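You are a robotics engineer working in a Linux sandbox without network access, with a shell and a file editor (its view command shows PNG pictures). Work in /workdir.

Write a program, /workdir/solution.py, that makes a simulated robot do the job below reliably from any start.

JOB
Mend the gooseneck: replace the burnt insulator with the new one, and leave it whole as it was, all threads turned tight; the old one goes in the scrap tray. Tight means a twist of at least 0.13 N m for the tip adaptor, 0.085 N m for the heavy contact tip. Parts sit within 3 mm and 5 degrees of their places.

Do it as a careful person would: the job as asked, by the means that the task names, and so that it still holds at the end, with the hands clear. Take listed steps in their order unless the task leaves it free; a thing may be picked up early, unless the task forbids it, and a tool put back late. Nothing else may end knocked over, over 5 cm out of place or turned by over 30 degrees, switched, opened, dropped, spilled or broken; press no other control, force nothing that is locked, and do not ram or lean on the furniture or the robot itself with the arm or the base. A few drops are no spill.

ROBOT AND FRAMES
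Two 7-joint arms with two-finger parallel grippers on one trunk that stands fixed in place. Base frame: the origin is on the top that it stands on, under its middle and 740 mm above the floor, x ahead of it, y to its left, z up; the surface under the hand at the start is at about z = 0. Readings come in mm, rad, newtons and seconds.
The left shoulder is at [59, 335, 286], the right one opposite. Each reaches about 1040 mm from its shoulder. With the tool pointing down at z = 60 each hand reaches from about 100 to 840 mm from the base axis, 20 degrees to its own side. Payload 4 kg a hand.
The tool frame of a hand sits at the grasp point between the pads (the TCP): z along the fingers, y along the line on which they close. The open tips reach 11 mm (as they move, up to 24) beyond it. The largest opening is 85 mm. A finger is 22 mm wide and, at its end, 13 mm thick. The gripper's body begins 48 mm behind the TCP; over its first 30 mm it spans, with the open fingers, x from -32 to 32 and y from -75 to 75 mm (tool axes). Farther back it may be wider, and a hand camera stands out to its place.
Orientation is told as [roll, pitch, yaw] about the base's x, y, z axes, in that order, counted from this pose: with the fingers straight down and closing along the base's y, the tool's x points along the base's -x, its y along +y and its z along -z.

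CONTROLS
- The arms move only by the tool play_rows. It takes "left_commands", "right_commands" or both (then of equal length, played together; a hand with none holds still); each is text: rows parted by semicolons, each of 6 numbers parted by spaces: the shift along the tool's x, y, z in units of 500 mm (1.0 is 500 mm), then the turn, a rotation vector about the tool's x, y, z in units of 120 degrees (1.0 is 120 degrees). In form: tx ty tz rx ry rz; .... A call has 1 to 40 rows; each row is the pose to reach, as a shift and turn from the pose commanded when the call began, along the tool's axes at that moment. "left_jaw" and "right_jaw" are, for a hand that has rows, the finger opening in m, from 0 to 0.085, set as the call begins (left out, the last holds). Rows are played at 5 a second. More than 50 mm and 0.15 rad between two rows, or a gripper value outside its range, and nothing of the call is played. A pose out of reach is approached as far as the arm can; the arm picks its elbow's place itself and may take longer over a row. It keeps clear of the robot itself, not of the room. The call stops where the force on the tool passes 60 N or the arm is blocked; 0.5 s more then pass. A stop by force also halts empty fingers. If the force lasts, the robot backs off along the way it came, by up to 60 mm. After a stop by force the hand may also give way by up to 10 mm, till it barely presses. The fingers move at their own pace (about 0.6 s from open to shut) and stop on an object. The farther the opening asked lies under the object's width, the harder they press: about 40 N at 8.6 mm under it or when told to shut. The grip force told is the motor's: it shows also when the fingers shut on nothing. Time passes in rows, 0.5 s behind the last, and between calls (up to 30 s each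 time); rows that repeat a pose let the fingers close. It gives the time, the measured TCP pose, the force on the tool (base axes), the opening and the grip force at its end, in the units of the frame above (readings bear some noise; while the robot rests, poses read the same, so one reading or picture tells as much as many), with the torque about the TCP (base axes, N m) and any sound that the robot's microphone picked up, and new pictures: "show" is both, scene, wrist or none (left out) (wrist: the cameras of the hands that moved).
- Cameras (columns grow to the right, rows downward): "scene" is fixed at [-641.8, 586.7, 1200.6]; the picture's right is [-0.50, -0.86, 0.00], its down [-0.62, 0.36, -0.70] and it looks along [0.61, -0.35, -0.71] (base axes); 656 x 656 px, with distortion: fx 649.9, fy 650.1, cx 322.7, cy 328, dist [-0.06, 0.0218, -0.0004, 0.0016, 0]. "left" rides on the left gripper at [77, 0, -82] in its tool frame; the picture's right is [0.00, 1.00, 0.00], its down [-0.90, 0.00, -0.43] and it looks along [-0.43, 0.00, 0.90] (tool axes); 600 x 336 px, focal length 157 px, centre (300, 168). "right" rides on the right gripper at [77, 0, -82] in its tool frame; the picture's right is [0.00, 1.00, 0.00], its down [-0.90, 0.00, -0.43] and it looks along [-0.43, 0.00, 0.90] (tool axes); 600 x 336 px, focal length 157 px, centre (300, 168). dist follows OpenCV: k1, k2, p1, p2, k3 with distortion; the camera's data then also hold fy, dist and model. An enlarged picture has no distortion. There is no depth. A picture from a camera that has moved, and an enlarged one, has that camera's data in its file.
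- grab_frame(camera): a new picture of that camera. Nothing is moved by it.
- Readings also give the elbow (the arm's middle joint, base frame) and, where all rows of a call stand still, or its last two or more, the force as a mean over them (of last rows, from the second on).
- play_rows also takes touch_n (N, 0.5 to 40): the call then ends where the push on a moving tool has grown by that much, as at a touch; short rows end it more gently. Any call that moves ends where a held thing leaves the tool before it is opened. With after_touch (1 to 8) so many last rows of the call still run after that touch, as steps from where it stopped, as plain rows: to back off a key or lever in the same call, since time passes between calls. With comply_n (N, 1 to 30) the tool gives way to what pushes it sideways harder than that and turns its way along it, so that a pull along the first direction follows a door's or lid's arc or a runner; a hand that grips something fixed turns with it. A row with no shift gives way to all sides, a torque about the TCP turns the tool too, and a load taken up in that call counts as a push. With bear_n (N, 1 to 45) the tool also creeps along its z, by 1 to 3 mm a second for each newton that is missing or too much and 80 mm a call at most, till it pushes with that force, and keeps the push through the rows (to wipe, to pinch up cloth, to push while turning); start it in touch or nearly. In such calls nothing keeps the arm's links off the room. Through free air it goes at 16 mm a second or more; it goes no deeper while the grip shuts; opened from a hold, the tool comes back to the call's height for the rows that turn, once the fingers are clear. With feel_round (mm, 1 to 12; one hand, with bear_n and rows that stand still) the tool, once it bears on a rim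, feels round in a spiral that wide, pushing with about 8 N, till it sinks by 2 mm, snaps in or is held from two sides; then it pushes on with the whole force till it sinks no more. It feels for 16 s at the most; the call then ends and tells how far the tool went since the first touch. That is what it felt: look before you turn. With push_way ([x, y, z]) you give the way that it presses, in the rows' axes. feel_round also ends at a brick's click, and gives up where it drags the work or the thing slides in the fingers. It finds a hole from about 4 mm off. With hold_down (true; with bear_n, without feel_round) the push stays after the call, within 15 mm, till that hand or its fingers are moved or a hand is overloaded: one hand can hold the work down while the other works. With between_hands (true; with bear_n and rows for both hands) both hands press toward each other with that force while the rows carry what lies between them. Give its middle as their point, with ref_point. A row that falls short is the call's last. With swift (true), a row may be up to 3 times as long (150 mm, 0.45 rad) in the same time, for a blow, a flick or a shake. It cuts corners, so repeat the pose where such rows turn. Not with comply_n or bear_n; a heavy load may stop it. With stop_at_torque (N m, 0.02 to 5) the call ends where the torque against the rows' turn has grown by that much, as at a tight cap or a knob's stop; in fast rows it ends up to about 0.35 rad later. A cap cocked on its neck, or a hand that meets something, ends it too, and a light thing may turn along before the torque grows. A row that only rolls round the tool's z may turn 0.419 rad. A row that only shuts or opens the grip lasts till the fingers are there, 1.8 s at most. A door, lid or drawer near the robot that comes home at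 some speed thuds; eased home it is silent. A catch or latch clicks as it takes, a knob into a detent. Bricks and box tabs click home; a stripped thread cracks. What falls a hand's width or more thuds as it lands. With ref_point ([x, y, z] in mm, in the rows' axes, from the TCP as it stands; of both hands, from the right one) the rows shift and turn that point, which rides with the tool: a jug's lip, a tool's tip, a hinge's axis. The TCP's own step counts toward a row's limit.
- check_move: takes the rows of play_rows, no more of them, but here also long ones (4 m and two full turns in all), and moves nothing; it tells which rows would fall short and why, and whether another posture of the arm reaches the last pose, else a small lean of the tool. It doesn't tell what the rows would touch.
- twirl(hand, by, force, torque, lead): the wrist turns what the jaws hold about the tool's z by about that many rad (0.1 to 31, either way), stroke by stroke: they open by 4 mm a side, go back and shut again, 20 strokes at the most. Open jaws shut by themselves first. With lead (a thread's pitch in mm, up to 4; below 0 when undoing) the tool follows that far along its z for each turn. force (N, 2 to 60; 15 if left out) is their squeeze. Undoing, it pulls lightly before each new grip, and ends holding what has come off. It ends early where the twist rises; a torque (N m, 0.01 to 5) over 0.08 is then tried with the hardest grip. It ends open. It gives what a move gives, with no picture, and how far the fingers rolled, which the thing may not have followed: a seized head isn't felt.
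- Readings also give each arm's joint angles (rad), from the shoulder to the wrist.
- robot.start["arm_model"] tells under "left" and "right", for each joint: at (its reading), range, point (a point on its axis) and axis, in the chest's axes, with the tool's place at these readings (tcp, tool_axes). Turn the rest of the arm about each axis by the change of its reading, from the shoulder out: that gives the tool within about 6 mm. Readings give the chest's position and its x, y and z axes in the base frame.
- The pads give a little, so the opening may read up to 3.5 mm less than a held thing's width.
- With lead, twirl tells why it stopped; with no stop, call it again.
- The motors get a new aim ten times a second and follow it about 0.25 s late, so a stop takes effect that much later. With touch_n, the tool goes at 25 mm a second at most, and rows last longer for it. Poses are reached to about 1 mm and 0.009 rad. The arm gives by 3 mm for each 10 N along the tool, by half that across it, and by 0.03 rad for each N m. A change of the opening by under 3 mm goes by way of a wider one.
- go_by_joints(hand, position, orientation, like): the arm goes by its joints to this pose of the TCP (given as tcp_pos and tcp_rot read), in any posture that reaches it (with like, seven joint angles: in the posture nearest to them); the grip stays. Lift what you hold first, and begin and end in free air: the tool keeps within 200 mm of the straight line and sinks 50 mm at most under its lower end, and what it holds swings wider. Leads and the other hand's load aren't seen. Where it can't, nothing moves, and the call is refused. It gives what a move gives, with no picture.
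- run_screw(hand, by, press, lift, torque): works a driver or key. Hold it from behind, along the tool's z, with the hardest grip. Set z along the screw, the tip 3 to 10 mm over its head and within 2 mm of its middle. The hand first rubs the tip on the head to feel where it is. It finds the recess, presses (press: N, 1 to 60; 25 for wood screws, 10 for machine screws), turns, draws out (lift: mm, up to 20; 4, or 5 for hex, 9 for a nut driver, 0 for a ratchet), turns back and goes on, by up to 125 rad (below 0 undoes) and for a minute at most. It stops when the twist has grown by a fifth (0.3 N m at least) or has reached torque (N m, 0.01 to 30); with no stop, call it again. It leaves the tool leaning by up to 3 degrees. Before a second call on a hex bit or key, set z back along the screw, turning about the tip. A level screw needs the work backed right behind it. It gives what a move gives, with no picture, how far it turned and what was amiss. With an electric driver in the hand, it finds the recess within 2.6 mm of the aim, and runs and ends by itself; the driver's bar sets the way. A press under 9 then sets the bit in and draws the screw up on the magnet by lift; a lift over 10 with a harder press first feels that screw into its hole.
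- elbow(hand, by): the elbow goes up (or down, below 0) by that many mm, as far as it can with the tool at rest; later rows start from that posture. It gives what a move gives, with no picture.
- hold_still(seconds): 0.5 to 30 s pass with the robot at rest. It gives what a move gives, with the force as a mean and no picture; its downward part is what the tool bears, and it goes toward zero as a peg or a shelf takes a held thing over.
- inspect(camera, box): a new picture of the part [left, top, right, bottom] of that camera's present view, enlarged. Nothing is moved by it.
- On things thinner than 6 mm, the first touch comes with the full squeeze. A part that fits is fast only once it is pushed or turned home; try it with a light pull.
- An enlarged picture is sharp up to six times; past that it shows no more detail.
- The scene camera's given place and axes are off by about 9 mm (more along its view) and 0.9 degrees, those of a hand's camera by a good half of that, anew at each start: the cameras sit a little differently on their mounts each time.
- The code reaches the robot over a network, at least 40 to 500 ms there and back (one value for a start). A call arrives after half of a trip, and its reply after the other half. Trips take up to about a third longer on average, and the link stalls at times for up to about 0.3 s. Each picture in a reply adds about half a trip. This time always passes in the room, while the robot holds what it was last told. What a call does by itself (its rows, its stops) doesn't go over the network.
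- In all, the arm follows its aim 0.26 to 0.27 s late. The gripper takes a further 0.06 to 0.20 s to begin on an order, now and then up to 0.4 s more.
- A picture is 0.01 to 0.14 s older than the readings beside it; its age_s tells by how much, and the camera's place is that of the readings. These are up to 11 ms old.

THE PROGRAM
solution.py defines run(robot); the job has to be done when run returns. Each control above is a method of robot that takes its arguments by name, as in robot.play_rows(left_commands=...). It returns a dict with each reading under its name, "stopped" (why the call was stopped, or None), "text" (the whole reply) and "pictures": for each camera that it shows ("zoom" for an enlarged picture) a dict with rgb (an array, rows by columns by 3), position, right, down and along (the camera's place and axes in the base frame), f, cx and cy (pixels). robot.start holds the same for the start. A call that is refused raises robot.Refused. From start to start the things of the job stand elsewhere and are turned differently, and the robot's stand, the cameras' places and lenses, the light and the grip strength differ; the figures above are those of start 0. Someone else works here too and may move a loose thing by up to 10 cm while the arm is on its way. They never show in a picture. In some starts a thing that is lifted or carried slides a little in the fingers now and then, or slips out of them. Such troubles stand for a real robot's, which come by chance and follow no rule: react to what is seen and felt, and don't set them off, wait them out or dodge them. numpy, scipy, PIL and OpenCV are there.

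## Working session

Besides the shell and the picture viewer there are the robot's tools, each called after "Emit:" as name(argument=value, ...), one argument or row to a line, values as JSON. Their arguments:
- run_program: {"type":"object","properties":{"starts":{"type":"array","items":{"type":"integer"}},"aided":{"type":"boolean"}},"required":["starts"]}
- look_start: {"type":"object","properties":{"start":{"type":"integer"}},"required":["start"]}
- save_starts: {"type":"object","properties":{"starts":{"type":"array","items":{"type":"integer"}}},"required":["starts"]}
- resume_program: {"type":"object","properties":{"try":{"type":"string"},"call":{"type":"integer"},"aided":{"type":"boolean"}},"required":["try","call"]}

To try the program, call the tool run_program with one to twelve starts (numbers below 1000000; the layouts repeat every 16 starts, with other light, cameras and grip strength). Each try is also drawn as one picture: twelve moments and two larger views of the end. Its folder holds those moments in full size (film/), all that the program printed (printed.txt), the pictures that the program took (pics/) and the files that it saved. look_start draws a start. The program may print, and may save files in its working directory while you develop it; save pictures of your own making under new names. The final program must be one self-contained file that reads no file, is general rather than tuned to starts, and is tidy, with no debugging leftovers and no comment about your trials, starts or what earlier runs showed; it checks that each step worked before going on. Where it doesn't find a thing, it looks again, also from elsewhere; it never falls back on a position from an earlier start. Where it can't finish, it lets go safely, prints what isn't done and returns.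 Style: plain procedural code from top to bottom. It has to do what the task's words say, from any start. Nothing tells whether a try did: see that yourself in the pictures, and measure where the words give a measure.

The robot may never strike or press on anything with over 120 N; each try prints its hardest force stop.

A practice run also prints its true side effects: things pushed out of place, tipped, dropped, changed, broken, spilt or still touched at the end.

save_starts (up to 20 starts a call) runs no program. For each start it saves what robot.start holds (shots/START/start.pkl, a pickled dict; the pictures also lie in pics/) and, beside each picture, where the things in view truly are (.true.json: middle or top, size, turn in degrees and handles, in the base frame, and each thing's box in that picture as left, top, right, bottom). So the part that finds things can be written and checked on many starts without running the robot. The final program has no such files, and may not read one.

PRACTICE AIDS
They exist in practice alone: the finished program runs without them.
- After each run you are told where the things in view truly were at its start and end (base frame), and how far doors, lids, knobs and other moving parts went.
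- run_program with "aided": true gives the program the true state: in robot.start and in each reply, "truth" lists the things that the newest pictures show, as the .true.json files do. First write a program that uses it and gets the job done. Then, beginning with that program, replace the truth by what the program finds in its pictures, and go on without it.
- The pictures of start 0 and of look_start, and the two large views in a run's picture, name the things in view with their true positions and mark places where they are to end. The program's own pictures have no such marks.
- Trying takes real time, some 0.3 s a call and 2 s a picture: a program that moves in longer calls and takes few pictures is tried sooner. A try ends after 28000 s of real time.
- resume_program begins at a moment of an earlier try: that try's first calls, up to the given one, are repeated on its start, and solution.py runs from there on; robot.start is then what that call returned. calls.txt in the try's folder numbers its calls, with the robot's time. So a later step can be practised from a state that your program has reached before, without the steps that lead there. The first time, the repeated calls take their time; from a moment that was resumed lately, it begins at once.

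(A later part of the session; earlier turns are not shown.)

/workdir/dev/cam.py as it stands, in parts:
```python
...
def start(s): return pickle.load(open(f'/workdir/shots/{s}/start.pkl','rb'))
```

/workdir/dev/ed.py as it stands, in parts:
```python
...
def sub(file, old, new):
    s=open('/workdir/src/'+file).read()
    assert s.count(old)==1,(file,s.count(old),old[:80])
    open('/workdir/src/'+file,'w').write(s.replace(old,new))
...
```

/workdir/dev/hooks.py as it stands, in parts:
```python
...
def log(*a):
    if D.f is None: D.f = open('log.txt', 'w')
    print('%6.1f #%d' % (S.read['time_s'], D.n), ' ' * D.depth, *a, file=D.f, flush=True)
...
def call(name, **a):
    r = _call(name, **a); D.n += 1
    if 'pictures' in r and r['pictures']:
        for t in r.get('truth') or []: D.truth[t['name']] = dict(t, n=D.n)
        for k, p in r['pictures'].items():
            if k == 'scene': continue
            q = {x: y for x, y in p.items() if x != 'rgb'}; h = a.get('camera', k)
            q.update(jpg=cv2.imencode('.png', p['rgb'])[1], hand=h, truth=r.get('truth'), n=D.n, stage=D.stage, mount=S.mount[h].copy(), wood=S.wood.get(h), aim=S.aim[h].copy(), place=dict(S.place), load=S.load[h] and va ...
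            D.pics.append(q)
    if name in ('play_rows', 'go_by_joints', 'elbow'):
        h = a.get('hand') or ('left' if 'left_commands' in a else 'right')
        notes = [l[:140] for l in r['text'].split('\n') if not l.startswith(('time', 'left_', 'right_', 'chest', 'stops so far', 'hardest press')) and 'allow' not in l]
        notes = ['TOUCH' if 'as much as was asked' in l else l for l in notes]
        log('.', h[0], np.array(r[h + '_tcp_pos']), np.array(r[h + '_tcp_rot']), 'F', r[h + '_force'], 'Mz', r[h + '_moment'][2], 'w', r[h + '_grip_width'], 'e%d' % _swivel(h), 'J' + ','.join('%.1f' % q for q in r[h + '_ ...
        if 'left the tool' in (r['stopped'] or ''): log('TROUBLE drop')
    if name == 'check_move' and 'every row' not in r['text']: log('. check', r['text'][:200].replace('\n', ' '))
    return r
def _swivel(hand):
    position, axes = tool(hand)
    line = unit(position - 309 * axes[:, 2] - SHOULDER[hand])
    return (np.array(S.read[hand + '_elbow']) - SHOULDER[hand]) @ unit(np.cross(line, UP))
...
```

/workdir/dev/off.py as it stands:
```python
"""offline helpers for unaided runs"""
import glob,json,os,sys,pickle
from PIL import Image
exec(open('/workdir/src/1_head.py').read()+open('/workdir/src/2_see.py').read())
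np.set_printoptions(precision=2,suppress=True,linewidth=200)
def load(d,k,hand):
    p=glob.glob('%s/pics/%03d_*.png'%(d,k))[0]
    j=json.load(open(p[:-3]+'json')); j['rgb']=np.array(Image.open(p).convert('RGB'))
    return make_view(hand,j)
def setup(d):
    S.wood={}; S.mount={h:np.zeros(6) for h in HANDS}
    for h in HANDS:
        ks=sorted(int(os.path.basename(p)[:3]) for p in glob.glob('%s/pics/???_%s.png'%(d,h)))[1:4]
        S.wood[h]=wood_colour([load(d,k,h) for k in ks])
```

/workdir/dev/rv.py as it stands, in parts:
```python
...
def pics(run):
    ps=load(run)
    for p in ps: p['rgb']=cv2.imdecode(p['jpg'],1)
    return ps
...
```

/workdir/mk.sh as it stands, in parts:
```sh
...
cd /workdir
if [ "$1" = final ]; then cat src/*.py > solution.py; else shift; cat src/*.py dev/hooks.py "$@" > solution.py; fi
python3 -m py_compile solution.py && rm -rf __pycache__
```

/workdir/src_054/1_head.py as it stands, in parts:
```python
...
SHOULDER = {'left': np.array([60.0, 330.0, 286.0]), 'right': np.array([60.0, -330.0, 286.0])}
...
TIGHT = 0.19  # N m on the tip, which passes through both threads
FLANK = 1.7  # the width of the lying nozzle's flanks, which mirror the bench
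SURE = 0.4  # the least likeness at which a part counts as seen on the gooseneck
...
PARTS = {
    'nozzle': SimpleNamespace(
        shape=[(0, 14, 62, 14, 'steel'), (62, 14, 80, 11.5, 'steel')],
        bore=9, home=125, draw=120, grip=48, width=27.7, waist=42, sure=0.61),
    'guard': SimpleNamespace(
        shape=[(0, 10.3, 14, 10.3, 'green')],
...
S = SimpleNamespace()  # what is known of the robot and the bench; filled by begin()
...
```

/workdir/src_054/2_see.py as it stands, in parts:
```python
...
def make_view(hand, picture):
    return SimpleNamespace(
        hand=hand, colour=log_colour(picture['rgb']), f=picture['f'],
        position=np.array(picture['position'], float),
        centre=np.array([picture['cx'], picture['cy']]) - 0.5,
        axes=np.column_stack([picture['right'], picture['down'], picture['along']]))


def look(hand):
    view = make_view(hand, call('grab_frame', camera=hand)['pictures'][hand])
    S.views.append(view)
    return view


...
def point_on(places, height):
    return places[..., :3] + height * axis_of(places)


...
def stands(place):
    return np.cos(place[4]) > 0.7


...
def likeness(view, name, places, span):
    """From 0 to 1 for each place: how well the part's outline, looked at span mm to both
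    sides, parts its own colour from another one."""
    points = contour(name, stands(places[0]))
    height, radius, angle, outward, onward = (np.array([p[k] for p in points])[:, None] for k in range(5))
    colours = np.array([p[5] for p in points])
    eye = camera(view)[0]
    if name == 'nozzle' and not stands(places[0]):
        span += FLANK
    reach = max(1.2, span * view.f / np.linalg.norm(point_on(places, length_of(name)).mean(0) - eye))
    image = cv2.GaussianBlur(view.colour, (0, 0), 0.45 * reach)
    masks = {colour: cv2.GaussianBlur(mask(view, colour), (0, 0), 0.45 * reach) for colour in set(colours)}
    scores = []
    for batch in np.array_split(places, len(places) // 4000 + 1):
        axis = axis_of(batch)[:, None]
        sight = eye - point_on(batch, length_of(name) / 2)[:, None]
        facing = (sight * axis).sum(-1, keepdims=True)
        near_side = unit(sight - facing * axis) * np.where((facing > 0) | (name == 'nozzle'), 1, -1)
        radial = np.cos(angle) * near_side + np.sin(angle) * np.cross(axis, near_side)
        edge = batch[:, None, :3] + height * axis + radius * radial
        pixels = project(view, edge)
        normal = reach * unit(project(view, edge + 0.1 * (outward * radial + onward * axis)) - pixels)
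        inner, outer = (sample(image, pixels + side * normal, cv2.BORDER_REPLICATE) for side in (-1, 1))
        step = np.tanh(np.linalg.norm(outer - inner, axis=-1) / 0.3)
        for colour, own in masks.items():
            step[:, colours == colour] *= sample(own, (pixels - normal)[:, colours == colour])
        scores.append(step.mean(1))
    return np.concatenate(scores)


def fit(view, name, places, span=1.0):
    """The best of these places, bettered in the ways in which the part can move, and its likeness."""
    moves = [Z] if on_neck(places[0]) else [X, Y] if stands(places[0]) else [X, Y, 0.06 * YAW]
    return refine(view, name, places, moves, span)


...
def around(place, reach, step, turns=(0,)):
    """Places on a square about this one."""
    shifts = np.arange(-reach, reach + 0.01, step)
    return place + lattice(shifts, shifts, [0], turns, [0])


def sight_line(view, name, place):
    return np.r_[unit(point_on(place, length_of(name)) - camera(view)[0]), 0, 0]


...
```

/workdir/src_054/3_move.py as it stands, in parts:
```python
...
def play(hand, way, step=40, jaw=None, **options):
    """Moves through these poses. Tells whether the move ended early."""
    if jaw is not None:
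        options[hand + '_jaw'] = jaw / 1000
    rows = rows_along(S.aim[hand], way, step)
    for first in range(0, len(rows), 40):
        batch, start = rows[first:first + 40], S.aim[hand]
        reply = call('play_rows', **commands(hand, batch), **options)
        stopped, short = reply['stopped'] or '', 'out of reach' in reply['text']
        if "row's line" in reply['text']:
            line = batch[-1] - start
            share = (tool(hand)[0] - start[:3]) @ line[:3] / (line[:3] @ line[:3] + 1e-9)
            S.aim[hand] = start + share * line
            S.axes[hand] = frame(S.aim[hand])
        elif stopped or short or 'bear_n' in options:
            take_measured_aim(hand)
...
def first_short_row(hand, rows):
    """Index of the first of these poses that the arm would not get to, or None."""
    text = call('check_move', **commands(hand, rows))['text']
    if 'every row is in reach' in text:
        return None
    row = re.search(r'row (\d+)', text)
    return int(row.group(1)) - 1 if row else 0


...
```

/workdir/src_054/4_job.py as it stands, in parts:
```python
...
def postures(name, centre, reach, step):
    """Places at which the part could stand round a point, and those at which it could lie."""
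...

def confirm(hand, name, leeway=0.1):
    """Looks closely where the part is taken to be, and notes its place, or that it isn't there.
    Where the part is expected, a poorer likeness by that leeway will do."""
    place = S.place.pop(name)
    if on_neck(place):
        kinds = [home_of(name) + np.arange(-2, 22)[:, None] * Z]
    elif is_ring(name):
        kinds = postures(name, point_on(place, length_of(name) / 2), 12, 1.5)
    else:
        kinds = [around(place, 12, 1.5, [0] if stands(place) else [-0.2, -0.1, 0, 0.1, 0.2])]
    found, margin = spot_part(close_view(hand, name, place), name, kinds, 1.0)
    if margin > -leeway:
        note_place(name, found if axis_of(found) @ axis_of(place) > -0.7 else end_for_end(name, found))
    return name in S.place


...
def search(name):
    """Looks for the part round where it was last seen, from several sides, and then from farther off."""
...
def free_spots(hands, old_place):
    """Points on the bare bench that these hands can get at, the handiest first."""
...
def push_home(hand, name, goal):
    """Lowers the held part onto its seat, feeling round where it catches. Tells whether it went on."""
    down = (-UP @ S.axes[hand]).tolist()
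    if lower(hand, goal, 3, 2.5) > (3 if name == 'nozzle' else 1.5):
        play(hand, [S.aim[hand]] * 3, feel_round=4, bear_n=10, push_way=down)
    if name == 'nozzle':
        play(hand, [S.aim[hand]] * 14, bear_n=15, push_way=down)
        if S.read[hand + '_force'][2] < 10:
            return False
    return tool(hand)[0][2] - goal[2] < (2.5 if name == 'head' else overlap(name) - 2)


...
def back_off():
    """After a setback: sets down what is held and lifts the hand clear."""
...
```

```bash
cd /workdir && ls runs/*/pics.pkl | cut -d/ -f2 | cut -d_ -f1 | uniq -c | tr '\n' ' '; ls dev; cat > dev/depth.py <<'E'
exec(open('/workdir/dev/off.py').read())
import collections
S.wood={}; S.mount={}
files=sorted(glob.glob('runs/05[23]*/pics.pkl')+glob.glob('runs/04[1-8]*/pics.pkl'))
for f in files:
    out=collections.defaultdict(list); mount=None
    for q in pickle.load(open(f,'rb')):
        if not q.get('fits') or not q['mount'].any() or len(q['fits'])>1: continue
        name,pl,sc=q['fits'][0]
        if sc<0.45 or not stands(pl) or q['f']<500: continue
        q['rgb']=cv2.imdecode(q['jpg'],1); h=q['hand']; S.wood[h]=q['wood']; S.mount[h]=q['mount']
        if mount is None: mount=q['mount']; h0=h
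        if h!=h0: continue
        v=make_view(h,q); sl=sight_line(v,name,pl)
        ds=np.arange(-14,15,2); pls=np.array([pl+d*sl+dx*X+dy*Y for d in ds for dx in (-.3,0,.3) for dy in (-.3,0,.3)])
        s=likeness(v,name,pls,0.6).reshape(len(ds),-1).max(1)
        w=np.maximum(s-0.9*s.max(),0)
        out[name].append('%+.0f(%.2f>%.2f)'%((w@ds)/w.sum(),sc,s.max()))
    if mount is not None: print(f.split('/')[1],(mount*[1,1,1,1e3,1e3,1e3]).round(1),' | '.join(n[:3]+' '+' '.join(o[:3]) for n,o in out.items() if n in('nozzle','guard')))
E
python3 dev/depth.py
```

```text
      4 014       4 015       1 016       6 017       1 019      12 022       2 023       6 024       4 025       8 026       8 027       5 028       4 030      12 031       8 032       6 034      10 035       4 037       4 038       6 039      12 040      12 041      10 042       8 043       6 046       6 047       5 048       8 052       6 053 base.py
base2.py
base3.py
begin.py
cam.py
col.py
colstat.py
cs.py
drop.py
ed.py
endsheet.py
feel.py
fp.py
hooks.py
lc
lg
lg.sh
lg2.sh
mech.py
off.py
rdrop.py
rv.py
show.py
starts.py
t1.py
t2.py
t3.py
tsee.py
041_start0 [-1.5 -6.4 -0.5  3.7 -3.3 -1.8] noz +5(0.94>0.99) +6(0.96>0.97) +5(0.79>0.86)
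041_start1 [ 4.5  1.  -1.2 -1.   7.9  2.2] noz +6(0.77>0.87)
041_start10 [-1.6  1.3  6.2 -5.1 -1.2 -1.6] noz +1(0.97>0.97)
041_start11 [-3.1 -1.5 -4.5  3.2  2.2  1. ] noz +4(0.97>0.99) +5(0.94>0.97) | gua +0(0.57>0.70)
041_start12 [-3.9 -1.1  9.1 -5.5  3.8  3.6] noz +1(0.85>0.89) +5(0.91>0.93) +2(0.81>0.82) | gua -3(0.74>0.75)
041_start14 [ 2.2 -3.2  8.4 -1.2 -4.  -0.4] noz +1(0.99>0.99) +2(0.98>0.98) +2(0.83>0.83) | gua -1(0.72>0.73) +1(0.64>0.74) -0(0.74>0.74)
041_start15 [ 3.4 -3.8 -5.   4.4  2.6  0.2] noz +7(0.94>0.98) +8(0.95>1.00) | gua +5(0.61>0.74)
041_start2 [ 1.8 -2.  -0.4  2.2 -4.3 -2.5] noz +3(0.87>0.89) +4(0.88>0.90) +3(0.89>0.90) | gua +3(0.65>0.75) +1(0.73>0.75)
041_start3 [ 4.6  2.6 -2.9  2.7 -2.3 -2.2] noz +3(0.98>0.98) -9(0.50>0.56) -6(0.59>0.62)
041_start4 [ 0.3 -0.4  3.6 -2.6  0.1  0.3] noz +2(0.97>0.98) +4(0.98>0.99) | gua -1(0.61>0.72)
041_start6 [-1.   2.5  1.  -2.  -0.   0.2] noz +4(0.80>0.84)
041_start8 [-1.3 -0.6  0.9 -0.5 -1.7  0. ] noz +1(0.84>0.84) +1(0.89>0.89) +1(0.87>0.87) | gua -3(0.72>0.74)
042_start0 [-0.7 -6.2 -0.1  3.9 -7.4 -2.6] noz +5(0.98>0.99) +6(0.90>0.95) | gua +3(0.72>0.75)
042_start1 [ 4.6  1.2 -0.9 -0.   8.1  2.1] noz +6(0.80>0.87) +6(0.70>0.81) | gua +3(0.71>0.74)
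042_start10 [-1.5  1.1  6.8 -6.5 -0.9 -0.2] noz +1(0.98>0.98) +1(0.83>0.83) | gua -3(0.71>0.76)
042_start12 [-4.  -1.   8.9 -4.9  5.7  4.1] noz +1(0.89>0.89) +1(0.83>0.84) | gua -1(0.69>0.75)
042_start15 [ 3.4 -3.5 -4.5  7.5  2.  -0.6] noz +8(0.91>0.99) +8(0.94>1.00) | gua +4(0.69>0.75)
042_start2 [ 1.4 -2.1 -1.   1.9 -1.6 -1.1] noz +2(0.88>0.89) +3(0.89>0.90) | gua +1(0.75>0.75)
042_start3 [ 4.5  2.6 -2.7  2.7 -1.6 -2. ] noz +3(0.97>0.98) +5(0.99>0.99) | gua -2(0.72>0.75)
042_start4 [ 0.7 -0.4  3.2 -1.3 -2.6 -1.5] noz +2(0.97>0.98) +4(0.98>0.99) | gua -2(0.64>0.72)
042_start5 [ 1.2 -0.7 -6.6  6.3  3.5 -0.3] noz +5(0.96>0.98) +7(0.90>0.96) +7(0.80>0.90) | gua +1(0.72>0.72) +1(0.74>0.74)
042_start8 [-1.6 -0.4  2.3 -1.3 -1.3 -0.5] noz +1(0.84>0.84) +2(0.88>0.89) | gua -3(0.67>0.73)
043_start0 [-1.2 -6.3 -1.9  4.1 -6.4 -2.7] noz +3(0.98>0.99) +4(0.94>0.96) | gua +1(0.74>0.75)
043_start1 [ 4.9  1.2 -1.3  0.6  6.7  0.8] noz +6(0.71>0.87) +6(0.73>0.82) +6(0.73>0.82) | gua +2(0.63>0.72) +3(0.74>0.75)
043_start10 [-1.8  1.1  5.7 -5.5  0.8  0.1] noz +0(0.98>0.98) +1(0.84>0.84) +1(0.76>0.76) | gua -3(0.69>0.76) -5(0.71>0.76)
043_start15 [ 3.9 -3.8 -5.1  4.7  1.4 -0.4] noz +7(0.90>0.99) +7(0.95>1.00) +8(0.74>0.92) | gua +4(0.66>0.75) +6(0.59>0.73)
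043_start2 [ 1.1 -2.1 -2.4  2.4 -0.5 -0.6] noz +1(0.88>0.89) +2(0.83>0.84) +2(0.78>0.79)
043_start3 [ 4.1  2.5 -3.4  2.7 -0.7 -1.9] noz +2(0.97>0.98) +4(0.99>0.99) +3(0.91>0.93) | gua -2(0.74>0.75) -2(0.75>0.76)
043_start4 [ 0.2 -0.6  3.9 -2.9  0.3 -0.3] noz +2(0.97>0.97) +4(0.98>0.99) +2(0.90>0.91) | gua -2(0.63>0.72) +2(0.75>0.75)
043_start5 [ 1.6 -0.7 -7.4  5.7  1.4  0.9] noz +5(0.96>0.98) +6(0.92>0.96) +5(0.84>0.90) | gua -0(0.71>0.73) +1(0.74>0.74)
046_start0 [-1.4 -6.4 -1.   3.8 -3.8 -2. ] noz +4(0.98>0.99) +5(0.93>0.96) +4(0.86>0.89) | gua +1(0.53>0.68) +2(0.71>0.74)
046_start2 [ 1.1 -2.2  0.   1.2  0.1 -0.3] noz +3(0.86>0.88) +4(0.78>0.83) +5(0.73>0.79) | gua +1(0.75>0.75) +0(0.75>0.75)
046_start5 [ 1.3 -1.  -6.3  4.5  1.6  0.3] noz +5(0.95>0.98) +6(0.77>0.87) | gua +4(0.73>0.75)
046_start6 [-0.9  2.5 -0.  -1.4 -0.9  0.3] noz +3(0.82>0.85) +5(0.83>0.87) +4(0.84>0.87) | gua +1(0.75>0.75) +0(0.71>0.74)
046_start7 [-1.5 -3.8 -2.   2.9  3.1  2.2] noz +3(0.98>0.99) +5(0.95>0.97) +6(0.96>0.98) | gua -1(0.57>0.70) -1(0.70>0.73)
046_start9 [ 4.2 -2.9  7.5  0.5 -6.  -2.4] noz +1(0.87>0.88) +2(0.84>0.85) +2(0.82>0.83) | gua -4(0.73>0.76) -0(0.71>0.75)
047_start11 [-2.8 -1.7 -3.9  3.   0.7  0.1] noz +5(0.96>0.98)
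047_start13 [-1.3 -3.2  2.6 -1.9  4.8  2.8] noz +4(0.89>0.96) +5(0.79>0.82) +5(0.79>0.82) | gua +2(0.62>0.72) +3(0.50>0.66)
047_start14 [ 1.8 -3.2  6.4 -1.2 -0.6 -0.3] noz -0(0.98>0.99) -0(0.82>0.82) -1(0.92>0.92) | gua -4(0.64>0.72) -4(0.66>0.73)
047_start3 [ 4.6  2.4 -2.3  1.7 -2.5 -1.7] noz +3(0.97>0.98) +3(0.75>0.87) +2(0.81>0.88) | gua -1(0.75>0.75) +1(0.74>0.75)
047_start4 [-0.  -0.4  2.3 -1.5  0.7 -0.2] noz +1(0.98>0.98) +1(0.77>0.86) -0(0.73>0.83) | gua -1(0.73>0.75) -2(0.70>0.74) -2(0.73>0.74)
047_start5 [ 1.3 -0.8 -7.3  6.5  2.4  0. ] noz +5(0.96>0.98) +5(0.83>0.89) +4(0.78>0.87) | gua +0(0.75>0.75) -1(0.72>0.74) +0(0.71>0.74)
048_start1 [ 4.6  1.1  0.2 -0.6  8.2  2. ] noz +7(0.77>0.87) +7(0.70>0.84) +8(0.51>0.73) | gua +5(0.58>0.72) +4(0.67>0.74)
048_start11 [-3.1 -1.3 -3.   4.4  2.4  1.6] noz +6(0.93>0.98) +6(0.61>0.77) +6(0.71>0.84) | gua +6(0.72>0.75) +2(0.57>0.71)
048_start13 [-1.4 -3.6  2.2 -2.8  5.3  3.5] noz +4(0.90>0.96) +4(0.73>0.76) | gua +2(0.57>0.69)
048_start4 [-0.  -0.4  3.1 -1.6  1.3  0.4] noz +1(0.98>0.98) +3(0.95>0.96) +2(0.95>0.96) | gua -2(0.66>0.73) -1(0.65>0.73)
048_start7 [-1.7 -3.6 -2.4  4.1  5.1  2.4] noz +3(0.97>0.99) +4(0.74>0.80) +5(0.74>0.80) | gua +2(0.74>0.74)
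053_start113 [-1.9 -3.2 -3.   3.6  0.3  0.7] noz +5(0.82>0.87) +6(0.76>0.84) +6(0.73>0.81) | gua +2(0.58>0.71) +0(0.70>0.75)
053_start117 [ 2.  -5.5  4.4  0.3 -3.5 -3.1] noz +1(0.97>0.97) +2(0.92>0.92) +2(0.90>0.91) | gua -3(0.61>0.71) -0(0.71>0.75)
053_start119 [-1.3 -0.7  2.8 -2.8  5.6  3.4] noz -0(0.97>0.98) +0(0.98>0.98) +0(0.97>0.97) | gua -3(0.68>0.73) +0(0.55>0.66)
053_start122 [ 3.1  2.7 -4.9  3.8 -2.5 -1.5] noz +4(0.97>0.98) +4(0.77>0.80) +4(0.66>0.70) | gua -1(0.73>0.75) -1(0.61>0.71)
053_start204 [ 3.3  1.2 -4.   3.1  1.4 -0.5] noz +6(0.78>0.89) +8(0.67>0.85) +8(0.71>0.88) | gua +5(0.72>0.76) +4(0.62>0.74)
053_start214 [-3.1 -0.1  7.9 -3.6 -0.6  0.3] noz +4(0.75>0.80) +5(0.82>0.89) +5(0.80>0.87) | gua +1(0.68>0.74) +2(0.63>0.73)
```

```bash
cd /workdir && cat > /tmp/r138.py <<'E'
exec(open('/workdir/dev/off.py').read())
src=open('/workdir/src/4_job.py').read()
exec(src[:src.index('def confirm')])
d='runs/055_start138'; setup(d)
S.mount['right']=np.array([-2.67,5.81,4.3,-2.83e-3,3.94e-3,1.45e-3])
S.neck=np.array([209.84,291.8,-2.356]); S.tray=np.array([142,45,-2.356])
if len(sys.argv)>1:
    PARTS['nozzle'].shape[1]=(62,14,80,11.15,'steel'); PARTS['nozzle'].bore=8.75
for k in (310,314,325,326,327,328,329,330,331,332,333,341,363,371,374,379,390,401,428):
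    v=load(d,k,'right')
    r=[fit(v,'nozzle',p,2.5) for p in postures('nozzle',np.array([305,235]),126,2)]
    t=fit(v,'nozzle',around(np.array([305,235,0,0,0.]),3,1))
    print(k,int(v.f),'true %.2f'%t[1],*['%s %.2f'%(point_on(p,40).round(),s) for p,s in r],r[1][0][3:])
E
python3 /tmp/r138.py; python3 /tmp/r138.py x
```

```text
310 733 true 0.54 [305. 236.  40.] 0.54 [339. 169.  14.] 0.37 [3.74 1.57]
314 366 true 0.68 [240. 334.  40.] 0.31 [242. 318.  24.] 0.50 [2.37 1.57]
325 366 true 0.91 [356. 332.  40.] 0.63 [245. 312.  24.] 0.64 [2.34 1.57]
326 380 true 0.75 [355. 332.  40.] 0.58 [401. 214.  14.] 0.47 [3.82 1.57]
327 406 true 0.92 [355. 332.  40.] 0.53 [401. 214.  14.] 0.47 [3.82 1.57]
328 444 true 0.91 [304. 234.  40.] 0.91 [244. 312.  24.] 0.61 [2.33 1.57]
329 455 true 0.00 [282. 281.  40.] 0.31 [245. 312.  24.] 0.65 [2.33 1.57]
330 432 true 0.91 [304. 234.  40.] 0.91 [231. 307.  24.] 0.46 [5.99 1.57]
331 392 true 0.49 [380. 198.  40.] 0.28 [401. 214.  14.] 0.48 [3.82 1.57]
332 910 true 0.62 [281. 282.  40.] 0.23 [245. 311.  24.] 0.60 [2.34 1.57]
333 910 true 0.61 [282. 280.  40.] 0.24 [245. 311.  24.] 0.59 [2.36 1.57]
341 455 true 0.30 [212. 264.  50.] 0.18 [248. 305.  24.] 0.50 [2.34 1.57]
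363 361 true 0.81 [304. 235.  40.] 0.81 [367. 190.  14.] 0.56 [3.82 1.57]
371 942 true 0.79 [304. 235.  40.] 0.79 [368. 190.  14.] 0.49 [3.8  1.57]
374 733 true 0.56 [305. 236.  40.] 0.56 [338. 169.  14.] 0.33 [3.74 1.57]
379 366 true 0.68 [387. 184.  40.] 0.32 [369. 190.  14.] 0.48 [3.79 1.57]
390 366 true 0.91 [356. 332.  40.] 0.59 [245. 312.  24.] 0.63 [2.34 1.57]
401 366 true 0.75 [387. 185.  40.] 0.33 [367. 192.  14.] 0.56 [3.81 1.57]
428 361 true 0.81 [306. 236.  40.] 0.81 [355. 153.  14.] 0.40 [1.34 1.57]
310 733 true 0.71 [305. 236.  40.] 0.71 [339. 169.  14.] 0.37 [3.74 1.57]
314 366 true 0.69 [391. 184.  40.] 0.36 [242. 318.  24.] 0.50 [2.35 1.57]
325 366 true 0.91 [356. 332.  40.] 0.66 [245. 312.  24.] 0.64 [2.34 1.57]
326 380 true 0.78 [356. 332.  40.] 0.60 [401. 214.  14.] 0.47 [3.82 1.57]
327 406 true 0.93 [355. 332.  40.] 0.55 [401. 214.  14.] 0.46 [3.82 1.57]
328 444 true 0.92 [250. 313.  50.] 0.38 [245. 312.  24.] 0.61 [2.33 1.57]
329 455 true 0.00 [282. 281.  40.] 0.33 [245. 312.  24.] 0.65 [2.33 1.57]
330 432 true 0.92 [304. 235.  40.] 0.92 [231. 307.  24.] 0.47 [5.99 1.57]
331 392 true 0.51 [380. 198.  40.] 0.29 [401. 214.  14.] 0.47 [3.82 1.57]
332 910 true 0.67 [281. 280.  40.] 0.25 [245. 311.  24.] 0.59 [2.34 1.57]
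333 910 true 0.67 [281. 280.  40.] 0.26 [245. 311.  24.] 0.58 [2.36 1.57]
341 455 true 0.34 [213. 264.  50.] 0.19 [248. 305.  24.] 0.50 [2.32 1.57]
363 361 true 0.82 [304. 235.  40.] 0.82 [367. 190.  14.] 0.56 [3.82 1.57]
371 942 true 0.87 [304. 235.  40.] 0.87 [368. 190.  14.] 0.49 [3.8  1.57]
374 733 true 0.72 [305. 236.  40.] 0.72 [338. 169.  14.] 0.34 [3.74 1.57]
379 366 true 0.69 [391. 183.  40.] 0.36 [369. 190.  14.] 0.49 [3.77 1.57]
390 366 true 0.91 [355. 332.  40.] 0.62 [245. 312.  24.] 0.63 [2.33 1.57]
401 366 true 0.76 [388. 181.  40.] 0.36 [367. 192.  14.] 0.56 [3.81 1.57]
428 361 true 0.83 [306. 236.  40.] 0.83 [355. 154.  14.] 0.40 [1.34 1.57]
```

```bash
cd /workdir && sed -n '1,240p;400,520p' runs/055_start138/calls.txt | tr '\n' ';' | sed 's/ s / /g; s/play_rows/P/g; s/check_move/c/g; s/inspect/Z/g; s/grab_frame/G/g' | python3 -c "
import sys
t=[x.split() for x in sys.stdin.read().split(';') if x]
out=[]
for n,s,k in t:
    out.append(('%s:%s'%(n,k)) if k not in 'Pc' or int(n)%10==0 else k)
print(' '.join(out))"
```

```text
c P 3:G c P 6:G c P 9:G 10:c P c P 14:G c P 17:G c P 20:G 21:go_by_joints 22:go_by_joints c P c P 27:Z 28:G c 30:P 31:Z 32:G c P 35:Z 36:G c P 39:Z 40:c P 42:Z c c c c c c c 50:P 51:Z c P P P P P c P 60:P P P P 64:Z c P 67:Z c P 70:P P P P c P P P P P 80:Z c P 83:Z c P P P P P 90:P P P c P 95:Z c P P P 100:P P P P P P P P P P 110:P P P P P P P P P P 120:P P P P P P P P P P 130:P P P P P P P P c P 140:P P P P 144:Z c P 147:Z c P 150:P P P P c P 156:G P P P 160:P 161:Z 162:G c P 165:Z c c c P 170:G 171:Z 172:Z 173:Z 174:Z 175:Z 176:Z 177:Z 178:Z c 180:P 181:Z c P P P P P c P 190:P P P P P 195:Z c P 198:Z c 200:P P P P P 205:elbow c P P P 210:P P P 213:Z c P 216:Z c P P 220:P P P P P P P P P P 230:P P P P P P P P P P 240:P 400:c c c c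 c c 406:go_by_joints c P 409:G 410:Z 411:Z 412:Z 413:Z 414:Z 415:Z 416:Z 417:Z 418:Z P 420:c P 422:go_by_joints 423:go_by_joints c P 426:Z c P 429:G 430:Z 431:Z 432:Z 433:Z 434:Z 435:Z 436:Z c P 439:G 440:Z 441:Z 442:Z 443:Z 444:Z 445:Z 446:Z c P 449:G 450:Z 451:Z 452:Z 453:Z 454:Z 455:Z 456:Z c P 459:G 460:Z 461:Z 462:Z 463:Z 464:Z 465:Z 466:Z c P 469:G 470:Z 471:Z 472:Z 473:Z 474:Z 475:Z 476:Z P 478:elbow c 480:P P P 483:elbow c P 486:G 487:Z 488:Z 489:Z 490:Z 491:Z 492:Z 493:Z c P 496:G 497:Z 498:Z 499:Z 500:Z 501:Z 502:Z 503:Z c P 506:G 507:Z 508:Z 509:Z 510:Z 511:Z 512:Z 513:Z 514:elbow c P 517:G 518:Z 519:Z 520:Z
```

```bash
cd /workdir && cp solution.py /tmp/final_054.py && cat > solution.py <<'E'
def run(robot):
    print(robot.start['text'])
E
```

```text
(no output)
```

Emit:
resume_program(
  try="055_start138",
  call=480,
  aided=true,
)

```text
start 138: the program ran to its end; ended at 865 s after 0 calls; force stops 0; side effects: none; picture: runs/056_start138/film.png
truly, at the start (base frame, mm): insulator middle [31.0, 159.0, 8.0], turned -153.0 degrees; heavy contact tip middle [210.0, 292.0, 182.0], turned -135.0 degrees; push-on nozzle middle [210.0, 292.0, 165.0], turned -135.0 degrees; scrap top [142.0, 45.0, 4.0], turned -135.0 degrees; leaflet middle [555.0, 228.0, 133.0], turned -142.0 degrees; grooved drive roll middle [274.0, 2.0, 10.0], turned -141.0 degrees
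truly, at the end (base frame, mm): insulator middle [31.0, 159.0, 8.0], turned -153.0 degrees; gas diffuser middle [228.0, 162.0, 9.0], turned -132.0 degrees; spatter guard middle [205.0, 151.0, 7.0], turned -138.0 degrees; tip adaptor middle [236.0, 154.0, 10.0], turned -131.0 degrees; heavy contact tip middle [213.0, 177.0, 9.0], turned -133.0 degrees; push-on nozzle middle [305.0, 235.0, 40.0], turned -124.0 degrees; burnt insulator middle [147.0, 43.0, 12.0], turned -134.0 degrees; scrap top [142.0, 45.0, 4.0], turned -135.0 degrees; grooved drive roll middle [274.0, 2.0, 10.0], turned -141.0 degrees; scrap tray middle [142.0, 45.0, 13.0], turned -135.0 degrees; leaflet middle [555.0, 228.0, 133.0], turned -142.0 degrees
time_s: 865.4
left_tcp_pos: [-263.1, 598.2, 440.0]
left_tcp_rot: [-0.002, -0.004, -0.693]
left_force: [-0.3, -0.3, -0.8]
left_moment: [-0.07, 0.0, -0.03]
left_grip_width: 85.2
left_grasp_force: 0.1
left_joint angles: [-2.37, 0.267, 0.12, 1.119, -0.031, 1.761, 0.033]
left_elbow: [-24.3, 403.3, 692.1]
right_tcp_pos: [318.1, 18.9, 356.7]
right_tcp_rot: [-0.002, 0.009, -2.208]
right_force: [-0.3, -0.8, 0.5]
right_moment: [0.0, -0.03, 0.01]
right_grip_width: 85.4
right_grasp_force: 0.0
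right_joint angles: [0.183, 0.674, -1.499, 1.335, 0.684, 1.702, -0.614]
right_elbow: [313.2, -294.4, 617.9]
right joints allow a turn about the tool's z of: [2.793, -3.84]
the right upper arm leant on something, up to 37 N
chest position: [-0.1, 0.0, 285.8]
chest axes: [[1.0, 0.0, 0.0], [0.0, 1.0, 0.0], [0.0, 0.0, 1.0]]
stops so far: 1
stopped in row 11 (right hand): the arm was blocked (upper arm on something outside); the commanded pose is now the measured one
```

```bash
cd /workdir && cp /tmp/final_054.py solution.py
```

```text
(no output)
```

```bash
cd /workdir && grep -l "leant on" runs/04*/log.txt runs/05*/log.txt | tr '\n' ' '; echo; grep -h "leant on" runs/04[3-9]*/log.txt runs/05*/log.txt | cut -c1-220 | head -20; echo; for k in 113 122 117 119 204 214; do echo "$k: $(grep -oE ' e-?[0-9]+ J' runs/053_start$k/log.txt | tr -d ' eJ' | sort -n | sed -n '1p;$p' | tr '\n' ' ') elbow calls $(grep -c "'by'" runs/053_start$k/log.txt)"; done; grep -c elbow runs/054*/calls.txt runs/055*/calls.txt | tr '\n' ' ' | sed 's/runs.//g; s/.calls.txt//g'
```

```text
runs/043_start5/log.txt runs/046_start5/log.txt runs/047_start11/log.txt runs/047_start13/log.txt 
 173.2 #119     . l [ -97.1 -136.4   72.7] [-0.03  0.81 -0.12] F [0.4, 0.1, -1.4] Mz 0.04 w 19.9 e-257 J0.8,1.4,-1.4,1.7,0.7,0.9,1.2  ['the left upper arm leant on something, up to 54 N', 'stopped in row 14 (left hand): 
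  86.8 #74   . l [ 163. -110.  275.] [-0.03  0.81  0.53] F [-0.5, 1.0, -0.5] Mz -0.01 w 27.3 e-159 J0.2,0.7,-1.0,1.7,-0.3,1.0,1.7  ['the left upper arm leant on something, up to 56 N', 'stopped in row 6 (left hand): the 
 187.0 #133     . l [ 260.8 -178.2  101.3] [-0.01  1.02 -0.17] F [-0.2, -0.5, -0.7] Mz 0.0 w 27.4 e-30 J0.8,1.4,-0.4,0.4,-0.4,2.0,2.3  ['the left upper arm leant on something, up to 12 N']
 188.1 #134     . l [ 260.8 -178.2  101.2] [-0.01  1.02 -0.17] F [0.5, 0.6, -1.1] Mz 0.02 w 27.4 e-30 J0.8,1.4,-0.4,0.4,-0.4,2.0,2.3  ['the left upper arm leant on something, up to 11 N']
 189.3 #135     . l [ 258.5 -177.2  100.6] [-0.    1.02 -0.17] F [-0.5, 0.5, -1.8] Mz -0.01 w 27.4 e-30 J0.8,1.4,-0.4,0.4,-0.4,2.0,2.3  ['the left upper arm leant on something, up to 11 N']
 194.2 #136     . l [ 266.8 -175.8   88.5] [-0.03  0.99 -0.19] F [0.2, 0.6, -1.8] Mz 0.0 w 27.4 e-32 J0.8,1.4,-0.3,0.4,-0.4,2.0,2.3 {'touch_n': 3} ['the left upper arm leant on something, up to 37 N', 'stopped in row 17 
 196.5 #137   . l [ 268.5 -175.5  173.3] [-0.02  0.99 -0.17] F [-0.4, -0.3, -1.1] Mz 0.0 w 27.4 e-68 J0.7,1.4,-1.0,0.4,0.1,2.1,2.0  ['left hand out of reach, approached as far as the arm can: row 8 (row 8: joint 6 at its
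 198.4 #139     . l [ 263.8 -177.9  127.8] [-0.    1.   -0.16] F [-0.6, 0.3, -2.4] Mz 0.02 w 27.4 e-66 J0.7,1.5,-0.9,0.4,0.1,2.0,2.1  ['the left upper arm leant on something, up to 25 N']
 200.5 #140     . l [ 264.  -178.   127.1] [-0.    1.   -0.16] F [1.0, -0.6, -1.5] Mz 0.0 w 27.4 e-62 J0.7,1.5,-0.9,0.4,0.0,2.0,2.1 {'hand': 'left', 'by': 34.490709902315345} ['the left upper arm leant on something, up t
 201.7 #141     . l [ 263.8 -179.6  111.3] [-0.01  1.   -0.18] F [-0.3, -0.3, -0.7] Mz -0.01 w 27.4 e-60 J0.7,1.5,-0.8,0.4,0.1,2.0,2.1  ['the left upper arm leant on something, up to 59 N']
 203.8 #142     . l [ 259.  -178.   101.1] [ 0.    1.02 -0.17] F [-0.8, -0.6, -1.8] Mz 0.0 w 27.4 e-25 J0.8,1.4,-0.3,0.4,-0.4,2.0,2.3 {'hand': 'left', 'by': 28.64118247737676} ['the left upper arm leant on something, up 
 204.9 #143     . l [ 260.1 -178.3   90.8] [ 0.    1.02 -0.17] F [0.8, 0.6, -2.2] Mz 0.02 w 27.4 e-25 J0.8,1.5,-0.3,0.4,-0.4,2.0,2.3  ['the left upper arm leant on something, up to 7 N']
 206.1 #144     . l [ 258.8 -177.2   89.9] [ 0.    1.02 -0.17] F [-0.1, 0.4, -0.7] Mz -0.01 w 27.4 e-28 J0.8,1.4,-0.3,0.4,-0.4,2.0,2.3  ['the left upper arm leant on something, up to 6 N']
 210.5 #145     . l [ 267.4 -175.1   82. ] [-0.02  0.99 -0.18] F [-0.4, 0.1, -0.6] Mz -0.02 w 27.4 e-29 J0.8,1.4,-0.3,0.4,-0.4,2.0,2.3 {'touch_n': 3} ['the left upper arm leant on something, up to 38 N', 'stopped in row 
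 218.3 #150     . l [ 262.9 -179.1  106.9] [-0.02  1.01 -0.18] F [-0.2, 0.2, -1.8] Mz 0.02 w 27.4 e-62 J0.7,1.5,-0.8,0.4,0.0,2.0,2.2  ['the left upper arm leant on something, up to 35 N']
 220.5 #151     . l [ 260.1 -178.5  101.2] [-0.01  1.02 -0.17] F [0.6, 0.2, -2.3] Mz 0.0 w 27.4 e-18 J0.8,1.4,-0.2,0.4,-0.6,2.0,2.3 {'hand': 'left', 'by': 30.065825251796554} ['the left upper arm leant on something, up t
 228.1 #154     . l [ 265.5 -177.6   75.8] [-0.04  1.   -0.19] F [0.3, 0.4, -0.7] Mz 0.0 w 27.4 e-18 J0.8,1.4,-0.2,0.4,-0.5,2.0,2.4 {'touch_n': 3} ['the left upper arm leant on something, up to 39 N', 'stopped in row 20 
 242.5 #162     . l [ 266.7 -174.7   89.2] [-0.03  1.   -0.2 ] F [0.6, -0.1, -0.9] Mz -0.03 w 27.4 e-41 J0.8,1.4,-0.5,0.4,-0.2,2.0,2.3 {'touch_n': 3} ['the left upper arm leant on something, up to 46 N', 'stopped in row 
 257.1 #170     . l [ 267.6 -177.4   84.3] [-0.02  1.   -0.18] F [-0.4, 0.4, -1.4] Mz 0.01 w 27.4 e-25 J0.8,1.4,-0.3,0.4,-0.4,2.0,2.3 {'touch_n': 3} ['the left upper arm leant on something, up to 34 N', 'stopped in row 1
 261.3 #173     . l [ 260.9 -178.   122.6] [-0.01  1.01 -0.17] F [0.2, 0.7, -1.8] Mz 0.0 w 27.4 e-67 J0.7,1.5,-0.9,0.4,0.1,2.0,2.1  ['the left upper arm leant on something, up to 11 N']

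113: -193 72  elbow calls 18
122: -70 142  elbow calls 4
117: -62 86  elbow calls 1
119: -75 121  elbow calls 1
204: -90 146  elbow calls 0
214: -66 43  elbow calls 0
054_start124:1 054_start125:16 054_start126:1 054_start127:2 054_start128:4 054_start129:4 054_start130:7 054_start131:5 054_start132:3 054_start133:1 054_start134:1 054_start135:0 055_start136:5 055_start137:3 055_start138:7 055_start139:10 055_start140:1 055_start141:17 055_start142:3 055_start143:6 055_start144:3 055_start145:8 055_start146:1 055_start147:12 
```

```bash
cd /workdir && python3 - <<'E'
import re,glob,numpy as np,pickle
# elbow's distance from the shoulder toward the wall, by the first two joints
FW={0:-90,15:-90,1:90,6:90,8:90,2:90,9:90,12:90,3:-135,10:-135}
s=pickle.load(open('shots/0/start.pkl','rb')); print(s['arm_model']['right']['joints'][:2] if 'joints' in s['arm_model']['right'] else s['arm_model']['right'])
print(s['right_joint angles'],s['right_elbow'],s['left_joint angles'],s['left_elbow'])
E
grep -v "refine\|check" runs/053_start122/log.txt | grep -E "^ *[0-9.]+ #[0-9]+ +\. r" | awk '{print}' | grep -oE "\[[^]]*\] \[[^]]*\]| e-?[0-9]+ J[-0-9.,]+" | paste - - | awk 'NR%3==0' | head -70
```

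```text
{'at': [0.87755, 0.44454, 0.06423, 0.78278, -0.0295, 1.91393, 2.31186], 'range': [[-3.05433, 3.05433], [-2.19911, 2.19911], [-3.05433, 3.05433], [0.03491, 2.53073], [-3.05433, 3.05433], [-2.04204, 2.04204], [-3.05433, 3.05433]], 'point': [[60.0, -330.0, -128.3], [64.1, -333.4, 0.0], [126.9, -267.9, 190.0], [180.0, -194.0, 379.7], [307.8, -44.9, 449.8], [375.0, 28.8, 485.6], [375.0, 29.0, 318.1]], 'axis': [[0.0, 0.0, 1.0], [-0.7692, 0.639, 0.0], [-0.2748, -0.3308, -0.9028], [-0.7306, 0.6822, -0.0276], [-0.6357, -0.6944, -0.3373], [-0.7376, 0.6752, 0.0002], [-0.0005, -0.0008, 1.0]], 'slides': [False, False, False, False, False, False, False], 'tcp': [375.1, 29.2, 176.1], 'tool_axes': [[-1.0, 0.0001, -0.0005], [0.0001, 1.0, 0.0008], [0.0005, 0.0008, -1.0]]}
[0.878, 0.445, 0.065, 0.784, -0.03, 1.915, 2.313] [178.1, -194.4, 665.8] [-0.127, 0.089, 0.489, 1.421, -0.042, 1.641, -2.531] [100.2, 338.7, 705.0]
[370.7  -4.1 360.3] [-0.   -0.   -2.33]	 e-29 J1.1,0.3,0.4,1.3,-0.1,1.5,0.1
[209.5 295.1 246. ] [-0.    0.    2.73]	 e-22 J1.4,0.9,0.3,0.7,-0.2,1.6,-1.6
[209.9 295.5 265.4] [-0.01 -0.    1.74]	 e-37 J1.5,0.9,0.5,0.6,-0.4,1.7,-2.6
[210.2 293.7 246.1] [-0.    0.    2.73]	 e-27 J1.4,0.9,0.3,0.7,-0.2,1.6,-1.6
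[210.1 291.9 173.3] [-0.    0.    2.73]	 e-32 J1.4,0.9,0.3,0.9,-0.2,1.4,-1.6
[270.3 202.5  93.1] [ 0.    0.   -2.99]	 e-22 J1.3,0.8,0.2,1.3,-0.2,1.0,-0.9
[271.  198.1  48.3] [ 0.    0.   -2.99]	 e-21 J1.3,0.9,0.2,1.4,-0.2,0.9,-0.9
[208.4 292.1 252.5] [ 0.    0.   -2.85]	 e-8 J1.4,0.9,0.2,0.7,-0.1,1.6,-1.0
[210.7 292.8 198.4] [ 0.    0.   -2.85]	 e-8 J1.4,0.9,0.2,0.8,-0.1,1.4,-1.0
[355.3 266.   72.8] [ 0.    0.   -1.32]	 e136 J0.8,1.3,-1.2,0.8,1.1,1.5,0.3
[353.5 269.8  84.4] [ 0.    0.01 -1.32]	 e132 J0.8,1.3,-1.2,0.8,1.1,1.5,0.3
[209.8 293.4 254.9] [-0.    0.    2.21]	 e17 J1.3,0.9,-0.1,0.6,0.1,1.6,-2.3
[210.4 291.4 167.7] [-0.    0.    2.21]	 e19 J1.3,0.9,-0.1,0.9,0.1,1.4,-2.3
[209.9 291.5 167.4] [-0.    0.    2.73]	 e33 J1.3,0.9,-0.2,0.9,0.2,1.4,-1.8
[210.9 293.4 254.9] [-0.    0.    2.36]	 e20 J1.3,0.9,-0.1,0.6,0.1,1.6,-2.2
[209.8 292.2 200.1] [-0.01  0.    2.36]	 e29 J1.3,0.9,-0.2,0.8,0.1,1.4,-2.2
[208.9 290.9 199.3] [-0.   -0.    2.36]	 e29 J1.3,0.9,-0.2,0.8,0.1,1.4,-2.2
[210.  292.  200.4] [ 0.01  0.   -0.78]	 e89 J1.1,1.0,-0.7,0.8,0.6,1.5,0.8
[208.9 293.3 200. ] [-0.    0.    2.35]	 e22 J1.3,0.9,-0.1,0.8,0.1,1.4,-2.2
[210.9 291.2 200.3] [ 0.   -0.01 -0.79]	 e83 J1.1,1.0,-0.7,0.8,0.6,1.5,0.8
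[210.8 291.2 201.8] [ 0.   -0.   -0.78]	 e82 J1.1,1.0,-0.7,0.8,0.6,1.5,0.8
[209.1 292.5 201.2] [-0.01 -0.    2.36]	 e18 J1.3,0.9,-0.1,0.8,0.1,1.4,-2.2
[210.2 291.5 202.4] [ 0.   -0.   -0.78]	 e84 J1.1,1.0,-0.7,0.8,0.6,1.5,0.8
[208.9 293.1 201.7] [-0.   -0.    2.35]	 e13 J1.3,0.9,-0.1,0.8,0.1,1.4,-2.2
[210.8 290.9 202.4] [ 0.   -0.   -0.79]	 e85 J1.1,1.0,-0.7,0.8,0.6,1.5,0.8
[209.7 291.3 203.6] [ 0.01 -0.01 -0.78]	 e82 J1.1,1.0,-0.7,0.8,0.6,1.5,0.8
[209.1 291.1 244.3] [ 0.   -0.   -0.79]	 e38 J1.2,0.9,-0.3,0.7,0.3,1.6,0.9
[264.2  71.5  70.3] [ 0.    0.   -0.98]	 e47 J0.9,0.7,-0.2,1.8,0.2,0.7,0.8
[210.1 293.5 205.5] [ 0.    0.   -1.45]	 e24 J1.3,0.9,-0.2,0.8,0.1,1.5,0.3
[210.7 291.9 152.6] [ 0.    0.   -1.45]	 e26 J1.3,0.9,-0.2,0.9,0.1,1.3,0.3
[147.2  40.  122.1] [ 0.    0.   -1.44]	 e34 J1.2,0.4,-0.2,2.0,0.1,0.7,0.2
[143.4  40.1  32.3] [ 0.    0.   -1.44]	 e33 J1.2,0.6,-0.1,2.1,0.2,0.4,0.2
[ 31.6 161.2  82.5] [ 0.   0.  -1.5]	 e35 J1.5,0.7,-0.2,1.7,0.1,0.8,-0.1
[ 27.9 158.6  26.3] [ 0.   0.  -1.5]	 e34 J1.5,0.8,-0.1,1.7,0.2,0.7,-0.1
[209.5 292.2 184.6] [-0.   -0.   -1.45]	 e25 J1.3,0.9,-0.2,0.8,0.1,1.4,0.3
[210.1 292.2 151. ] [ 0.    0.   -1.45]	 e29 J1.3,0.9,-0.2,0.9,0.1,1.3,0.3
[261.5  73.7 127. ] [ 0.    0.   -0.99]	 e52 J0.9,0.6,-0.3,1.8,0.2,0.9,0.8
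[265.1  71.8  69.6] [ 0.    0.   -0.99]	 e56 J0.9,0.7,-0.3,1.8,0.3,0.7,0.8
[209.6 292.3 237.6] [-0.    0.   -1.45]	 e29 J1.3,0.9,-0.2,0.7,0.2,1.6,0.3
[209.6 291.1 203.1] [ 0.   -0.   -1.45]	 e30 J1.3,0.9,-0.2,0.8,0.2,1.5,0.3
[208.8 293.6 257.9] [ 0.   -0.   -1.45]	 e28 J1.3,0.9,-0.2,0.6,0.2,1.6,0.3
[209.4 294.  203.5] [ 0.01 -0.   -1.45]	 e31 J1.3,0.9,-0.2,0.8,0.2,1.5,0.3
[209.6 294.3 202.3] [ 0.    0.   -1.45]	 e35 J1.3,0.9,-0.2,0.8,0.2,1.5,0.3
[209.5 294.4 202.6] [ 0.   -0.   -1.46]	 e33 J1.3,0.9,-0.3,0.8,0.2,1.5,0.3
[209.6 293.7 202.4] [ 0.   -0.   -1.45]	 e33 J1.2,0.9,-0.3,0.8,0.2,1.5,0.3
[209.7 293.6 201.1] [ 0.01  0.   -1.45]	 e37 J1.2,0.9,-0.3,0.8,0.2,1.5,0.3
[209.9 293.8 200.8] [ 0.01  0.   -1.45]	 e36 J1.2,0.9,-0.3,0.8,0.2,1.5,0.3
[209.5 293.4 198.5] [ 0.01 -0.   -1.46]	 e36 J1.2,0.9,-0.3,0.8,0.2,1.5,0.2
[210.  293.4 198.5] [ 0.   -0.   -1.79]	 e31 J1.3,0.9,-0.2,0.8,0.2,1.5,-0.1
[210.6 293.3 198.5] [ 0. -0. -2.]	 e25 J1.3,0.9,-0.2,0.8,0.1,1.5,-0.2
[210.9 293.3 198.5] [ 0.  -0.  -2.2]	 e21 J1.3,0.9,-0.1,0.8,0.1,1.5,-0.4
[355.8 268.6  84.4] [-0.   -0.   -1.32]	 e34 J1.0,1.1,-0.2,0.8,0.2,1.3,0.6
[355.4 268.3  23.4] [-0.   -0.   -1.32]	 e38 J1.0,1.2,-0.2,0.9,0.2,1.2,0.6
[209.  292.9 242.5] [ 0.    0.   -1.45]	 e91 J1.1,1.0,-0.9,0.7,0.7,1.7,0.1
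[209.4 292.1 194.9] [ 0.   -0.   -1.45]	 e105 J1.1,1.0,-0.9,0.8,0.8,1.6,0.0
[208.6 291.  248.8] [ 0.   -0.   -1.45]	 e49 J1.2,0.9,-0.4,0.7,0.3,1.6,0.2
[271.5 197.8 120.3] [ 0.    0.   -2.29]	 e49 J1.0,0.8,-0.3,1.3,0.2,1.1,-0.5
[271.8 198.9  82.6] [ 0.    0.   -2.29]	 e46 J1.1,0.8,-0.3,1.3,0.2,1.0,-0.5
[213.1 292.3 232.7] [ 0.    0.   -2.15]	 e31 J1.2,0.9,-0.3,0.7,0.2,1.6,-0.4
[210.6 293.2 162.6] [-0.    0.01 -2.15]	 e39 J1.2,0.9,-0.3,0.9,0.2,1.3,-0.5
[276.8  33.9 361. ] [ 0.    0.   -2.11]	 e31 J0.8,0.3,-0.3,1.4,0.1,1.5,-0.1
```

```bash
cd /workdir && python3 - <<'E'
exec(open('dev/ed.py').read())
sub('1_head.py',"""(62, 14, 80, 11.5, 'steel')],
        bore=9,""","""(62, 14, 80, 11.2, 'steel')],
        bore=8.75,""")
sub('2_see.py',"""    if name == 'nozzle' and not stands(places[0]):
        span += FLANK
""","""    if name == 'nozzle':
        span = min(span, RIM / 2) if stands(places[0]) else span + FLANK
""")
sub('1_head.py',"""FLANK = 1.7 ""","""RIM = 2.4  # the width of the nozzle's rim
FLANK = 1.7 """)
s=open('dev/hooks.py').read()
s=s.replace("'e%d' % _swivel(h),","'e%d' % _swivel(h), 'W%d' % (np.array(r[h + '_elbow']) @ S.forward - S.wall) if hasattr(S, 'wall') else '',")
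open('dev/hooks.py','w').write(s)
E
python3 /tmp/r138.py
cat > dev/stations.py <<'E'

def scan(hand, name, station):
    log('SCAN', hand, station)
    return False
def take_off(name):
    print('worker', S.worker, 'wall', S.wall, 'shoulder', SHOULDER[S.worker] @ S.forward - S.wall)
    spots = free_spots({S.worker}, S.neck)
    for last in (S.neck, spots[0], spots[6]):
        S.last_seen['nozzle'] = np.r_[last[:2], 0, 0, 0]
        S.barred = []
        try: search('nozzle')
        except Setback as e:
            print(e)
            back_off()
    raise SystemExit
E
./mk.sh dev dev/stations.py
```

```text
310 733 true 0.70 [305. 236.  40.] 0.70 [339. 169.  14.] 0.37 [3.74 1.57]
314 366 true 0.69 [305. 236.  40.] 0.69 [242. 318.  24.] 0.50 [2.35 1.57]
325 366 true 0.92 [304. 234.  40.] 0.92 [245. 312.  24.] 0.64 [2.34 1.57]
326 380 true 0.78 [305. 234.  40.] 0.78 [401. 214.  14.] 0.47 [3.82 1.57]
327 406 true 0.93 [304. 235.  40.] 0.93 [401. 214.  14.] 0.47 [3.82 1.57]
328 444 true 0.92 [304. 234.  40.] 0.92 [245. 312.  24.] 0.61 [2.33 1.57]
329 455 true 0.00 [252. 314.  50.] 0.40 [245. 312.  24.] 0.65 [2.33 1.57]
330 432 true 0.93 [304. 235.  40.] 0.93 [231. 307.  24.] 0.47 [5.99 1.57]
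331 392 true 0.50 [305. 234.  40.] 0.50 [401. 214.  14.] 0.48 [3.82 1.57]
332 910 true 0.66 [304. 234.  40.] 0.66 [245. 311.  24.] 0.59 [2.34 1.57]
333 910 true 0.66 [304. 235.  40.] 0.66 [245. 311.  24.] 0.59 [2.36 1.57]
341 455 true 0.33 [222. 282.  50.] 0.21 [248. 305.  24.] 0.50 [2.32 1.57]
363 361 true 0.82 [304. 235.  40.] 0.82 [367. 190.  14.] 0.56 [3.82 1.57]
371 942 true 0.86 [304. 235.  40.] 0.86 [368. 190.  14.] 0.49 [3.8  1.57]
374 733 true 0.71 [305. 236.  40.] 0.71 [338. 169.  14.] 0.34 [3.74 1.57]
379 366 true 0.69 [305. 236.  40.] 0.69 [369. 190.  14.] 0.49 [3.77 1.57]
390 366 true 0.91 [304. 234.  40.] 0.91 [245. 312.  24.] 0.63 [2.33 1.57]
401 366 true 0.77 [304. 236.  40.] 0.77 [367. 192.  14.] 0.56 [3.81 1.57]
428 361 true 0.83 [306. 236.  40.] 0.83 [355. 153.  14.] 0.40 [1.34 1.57]
```

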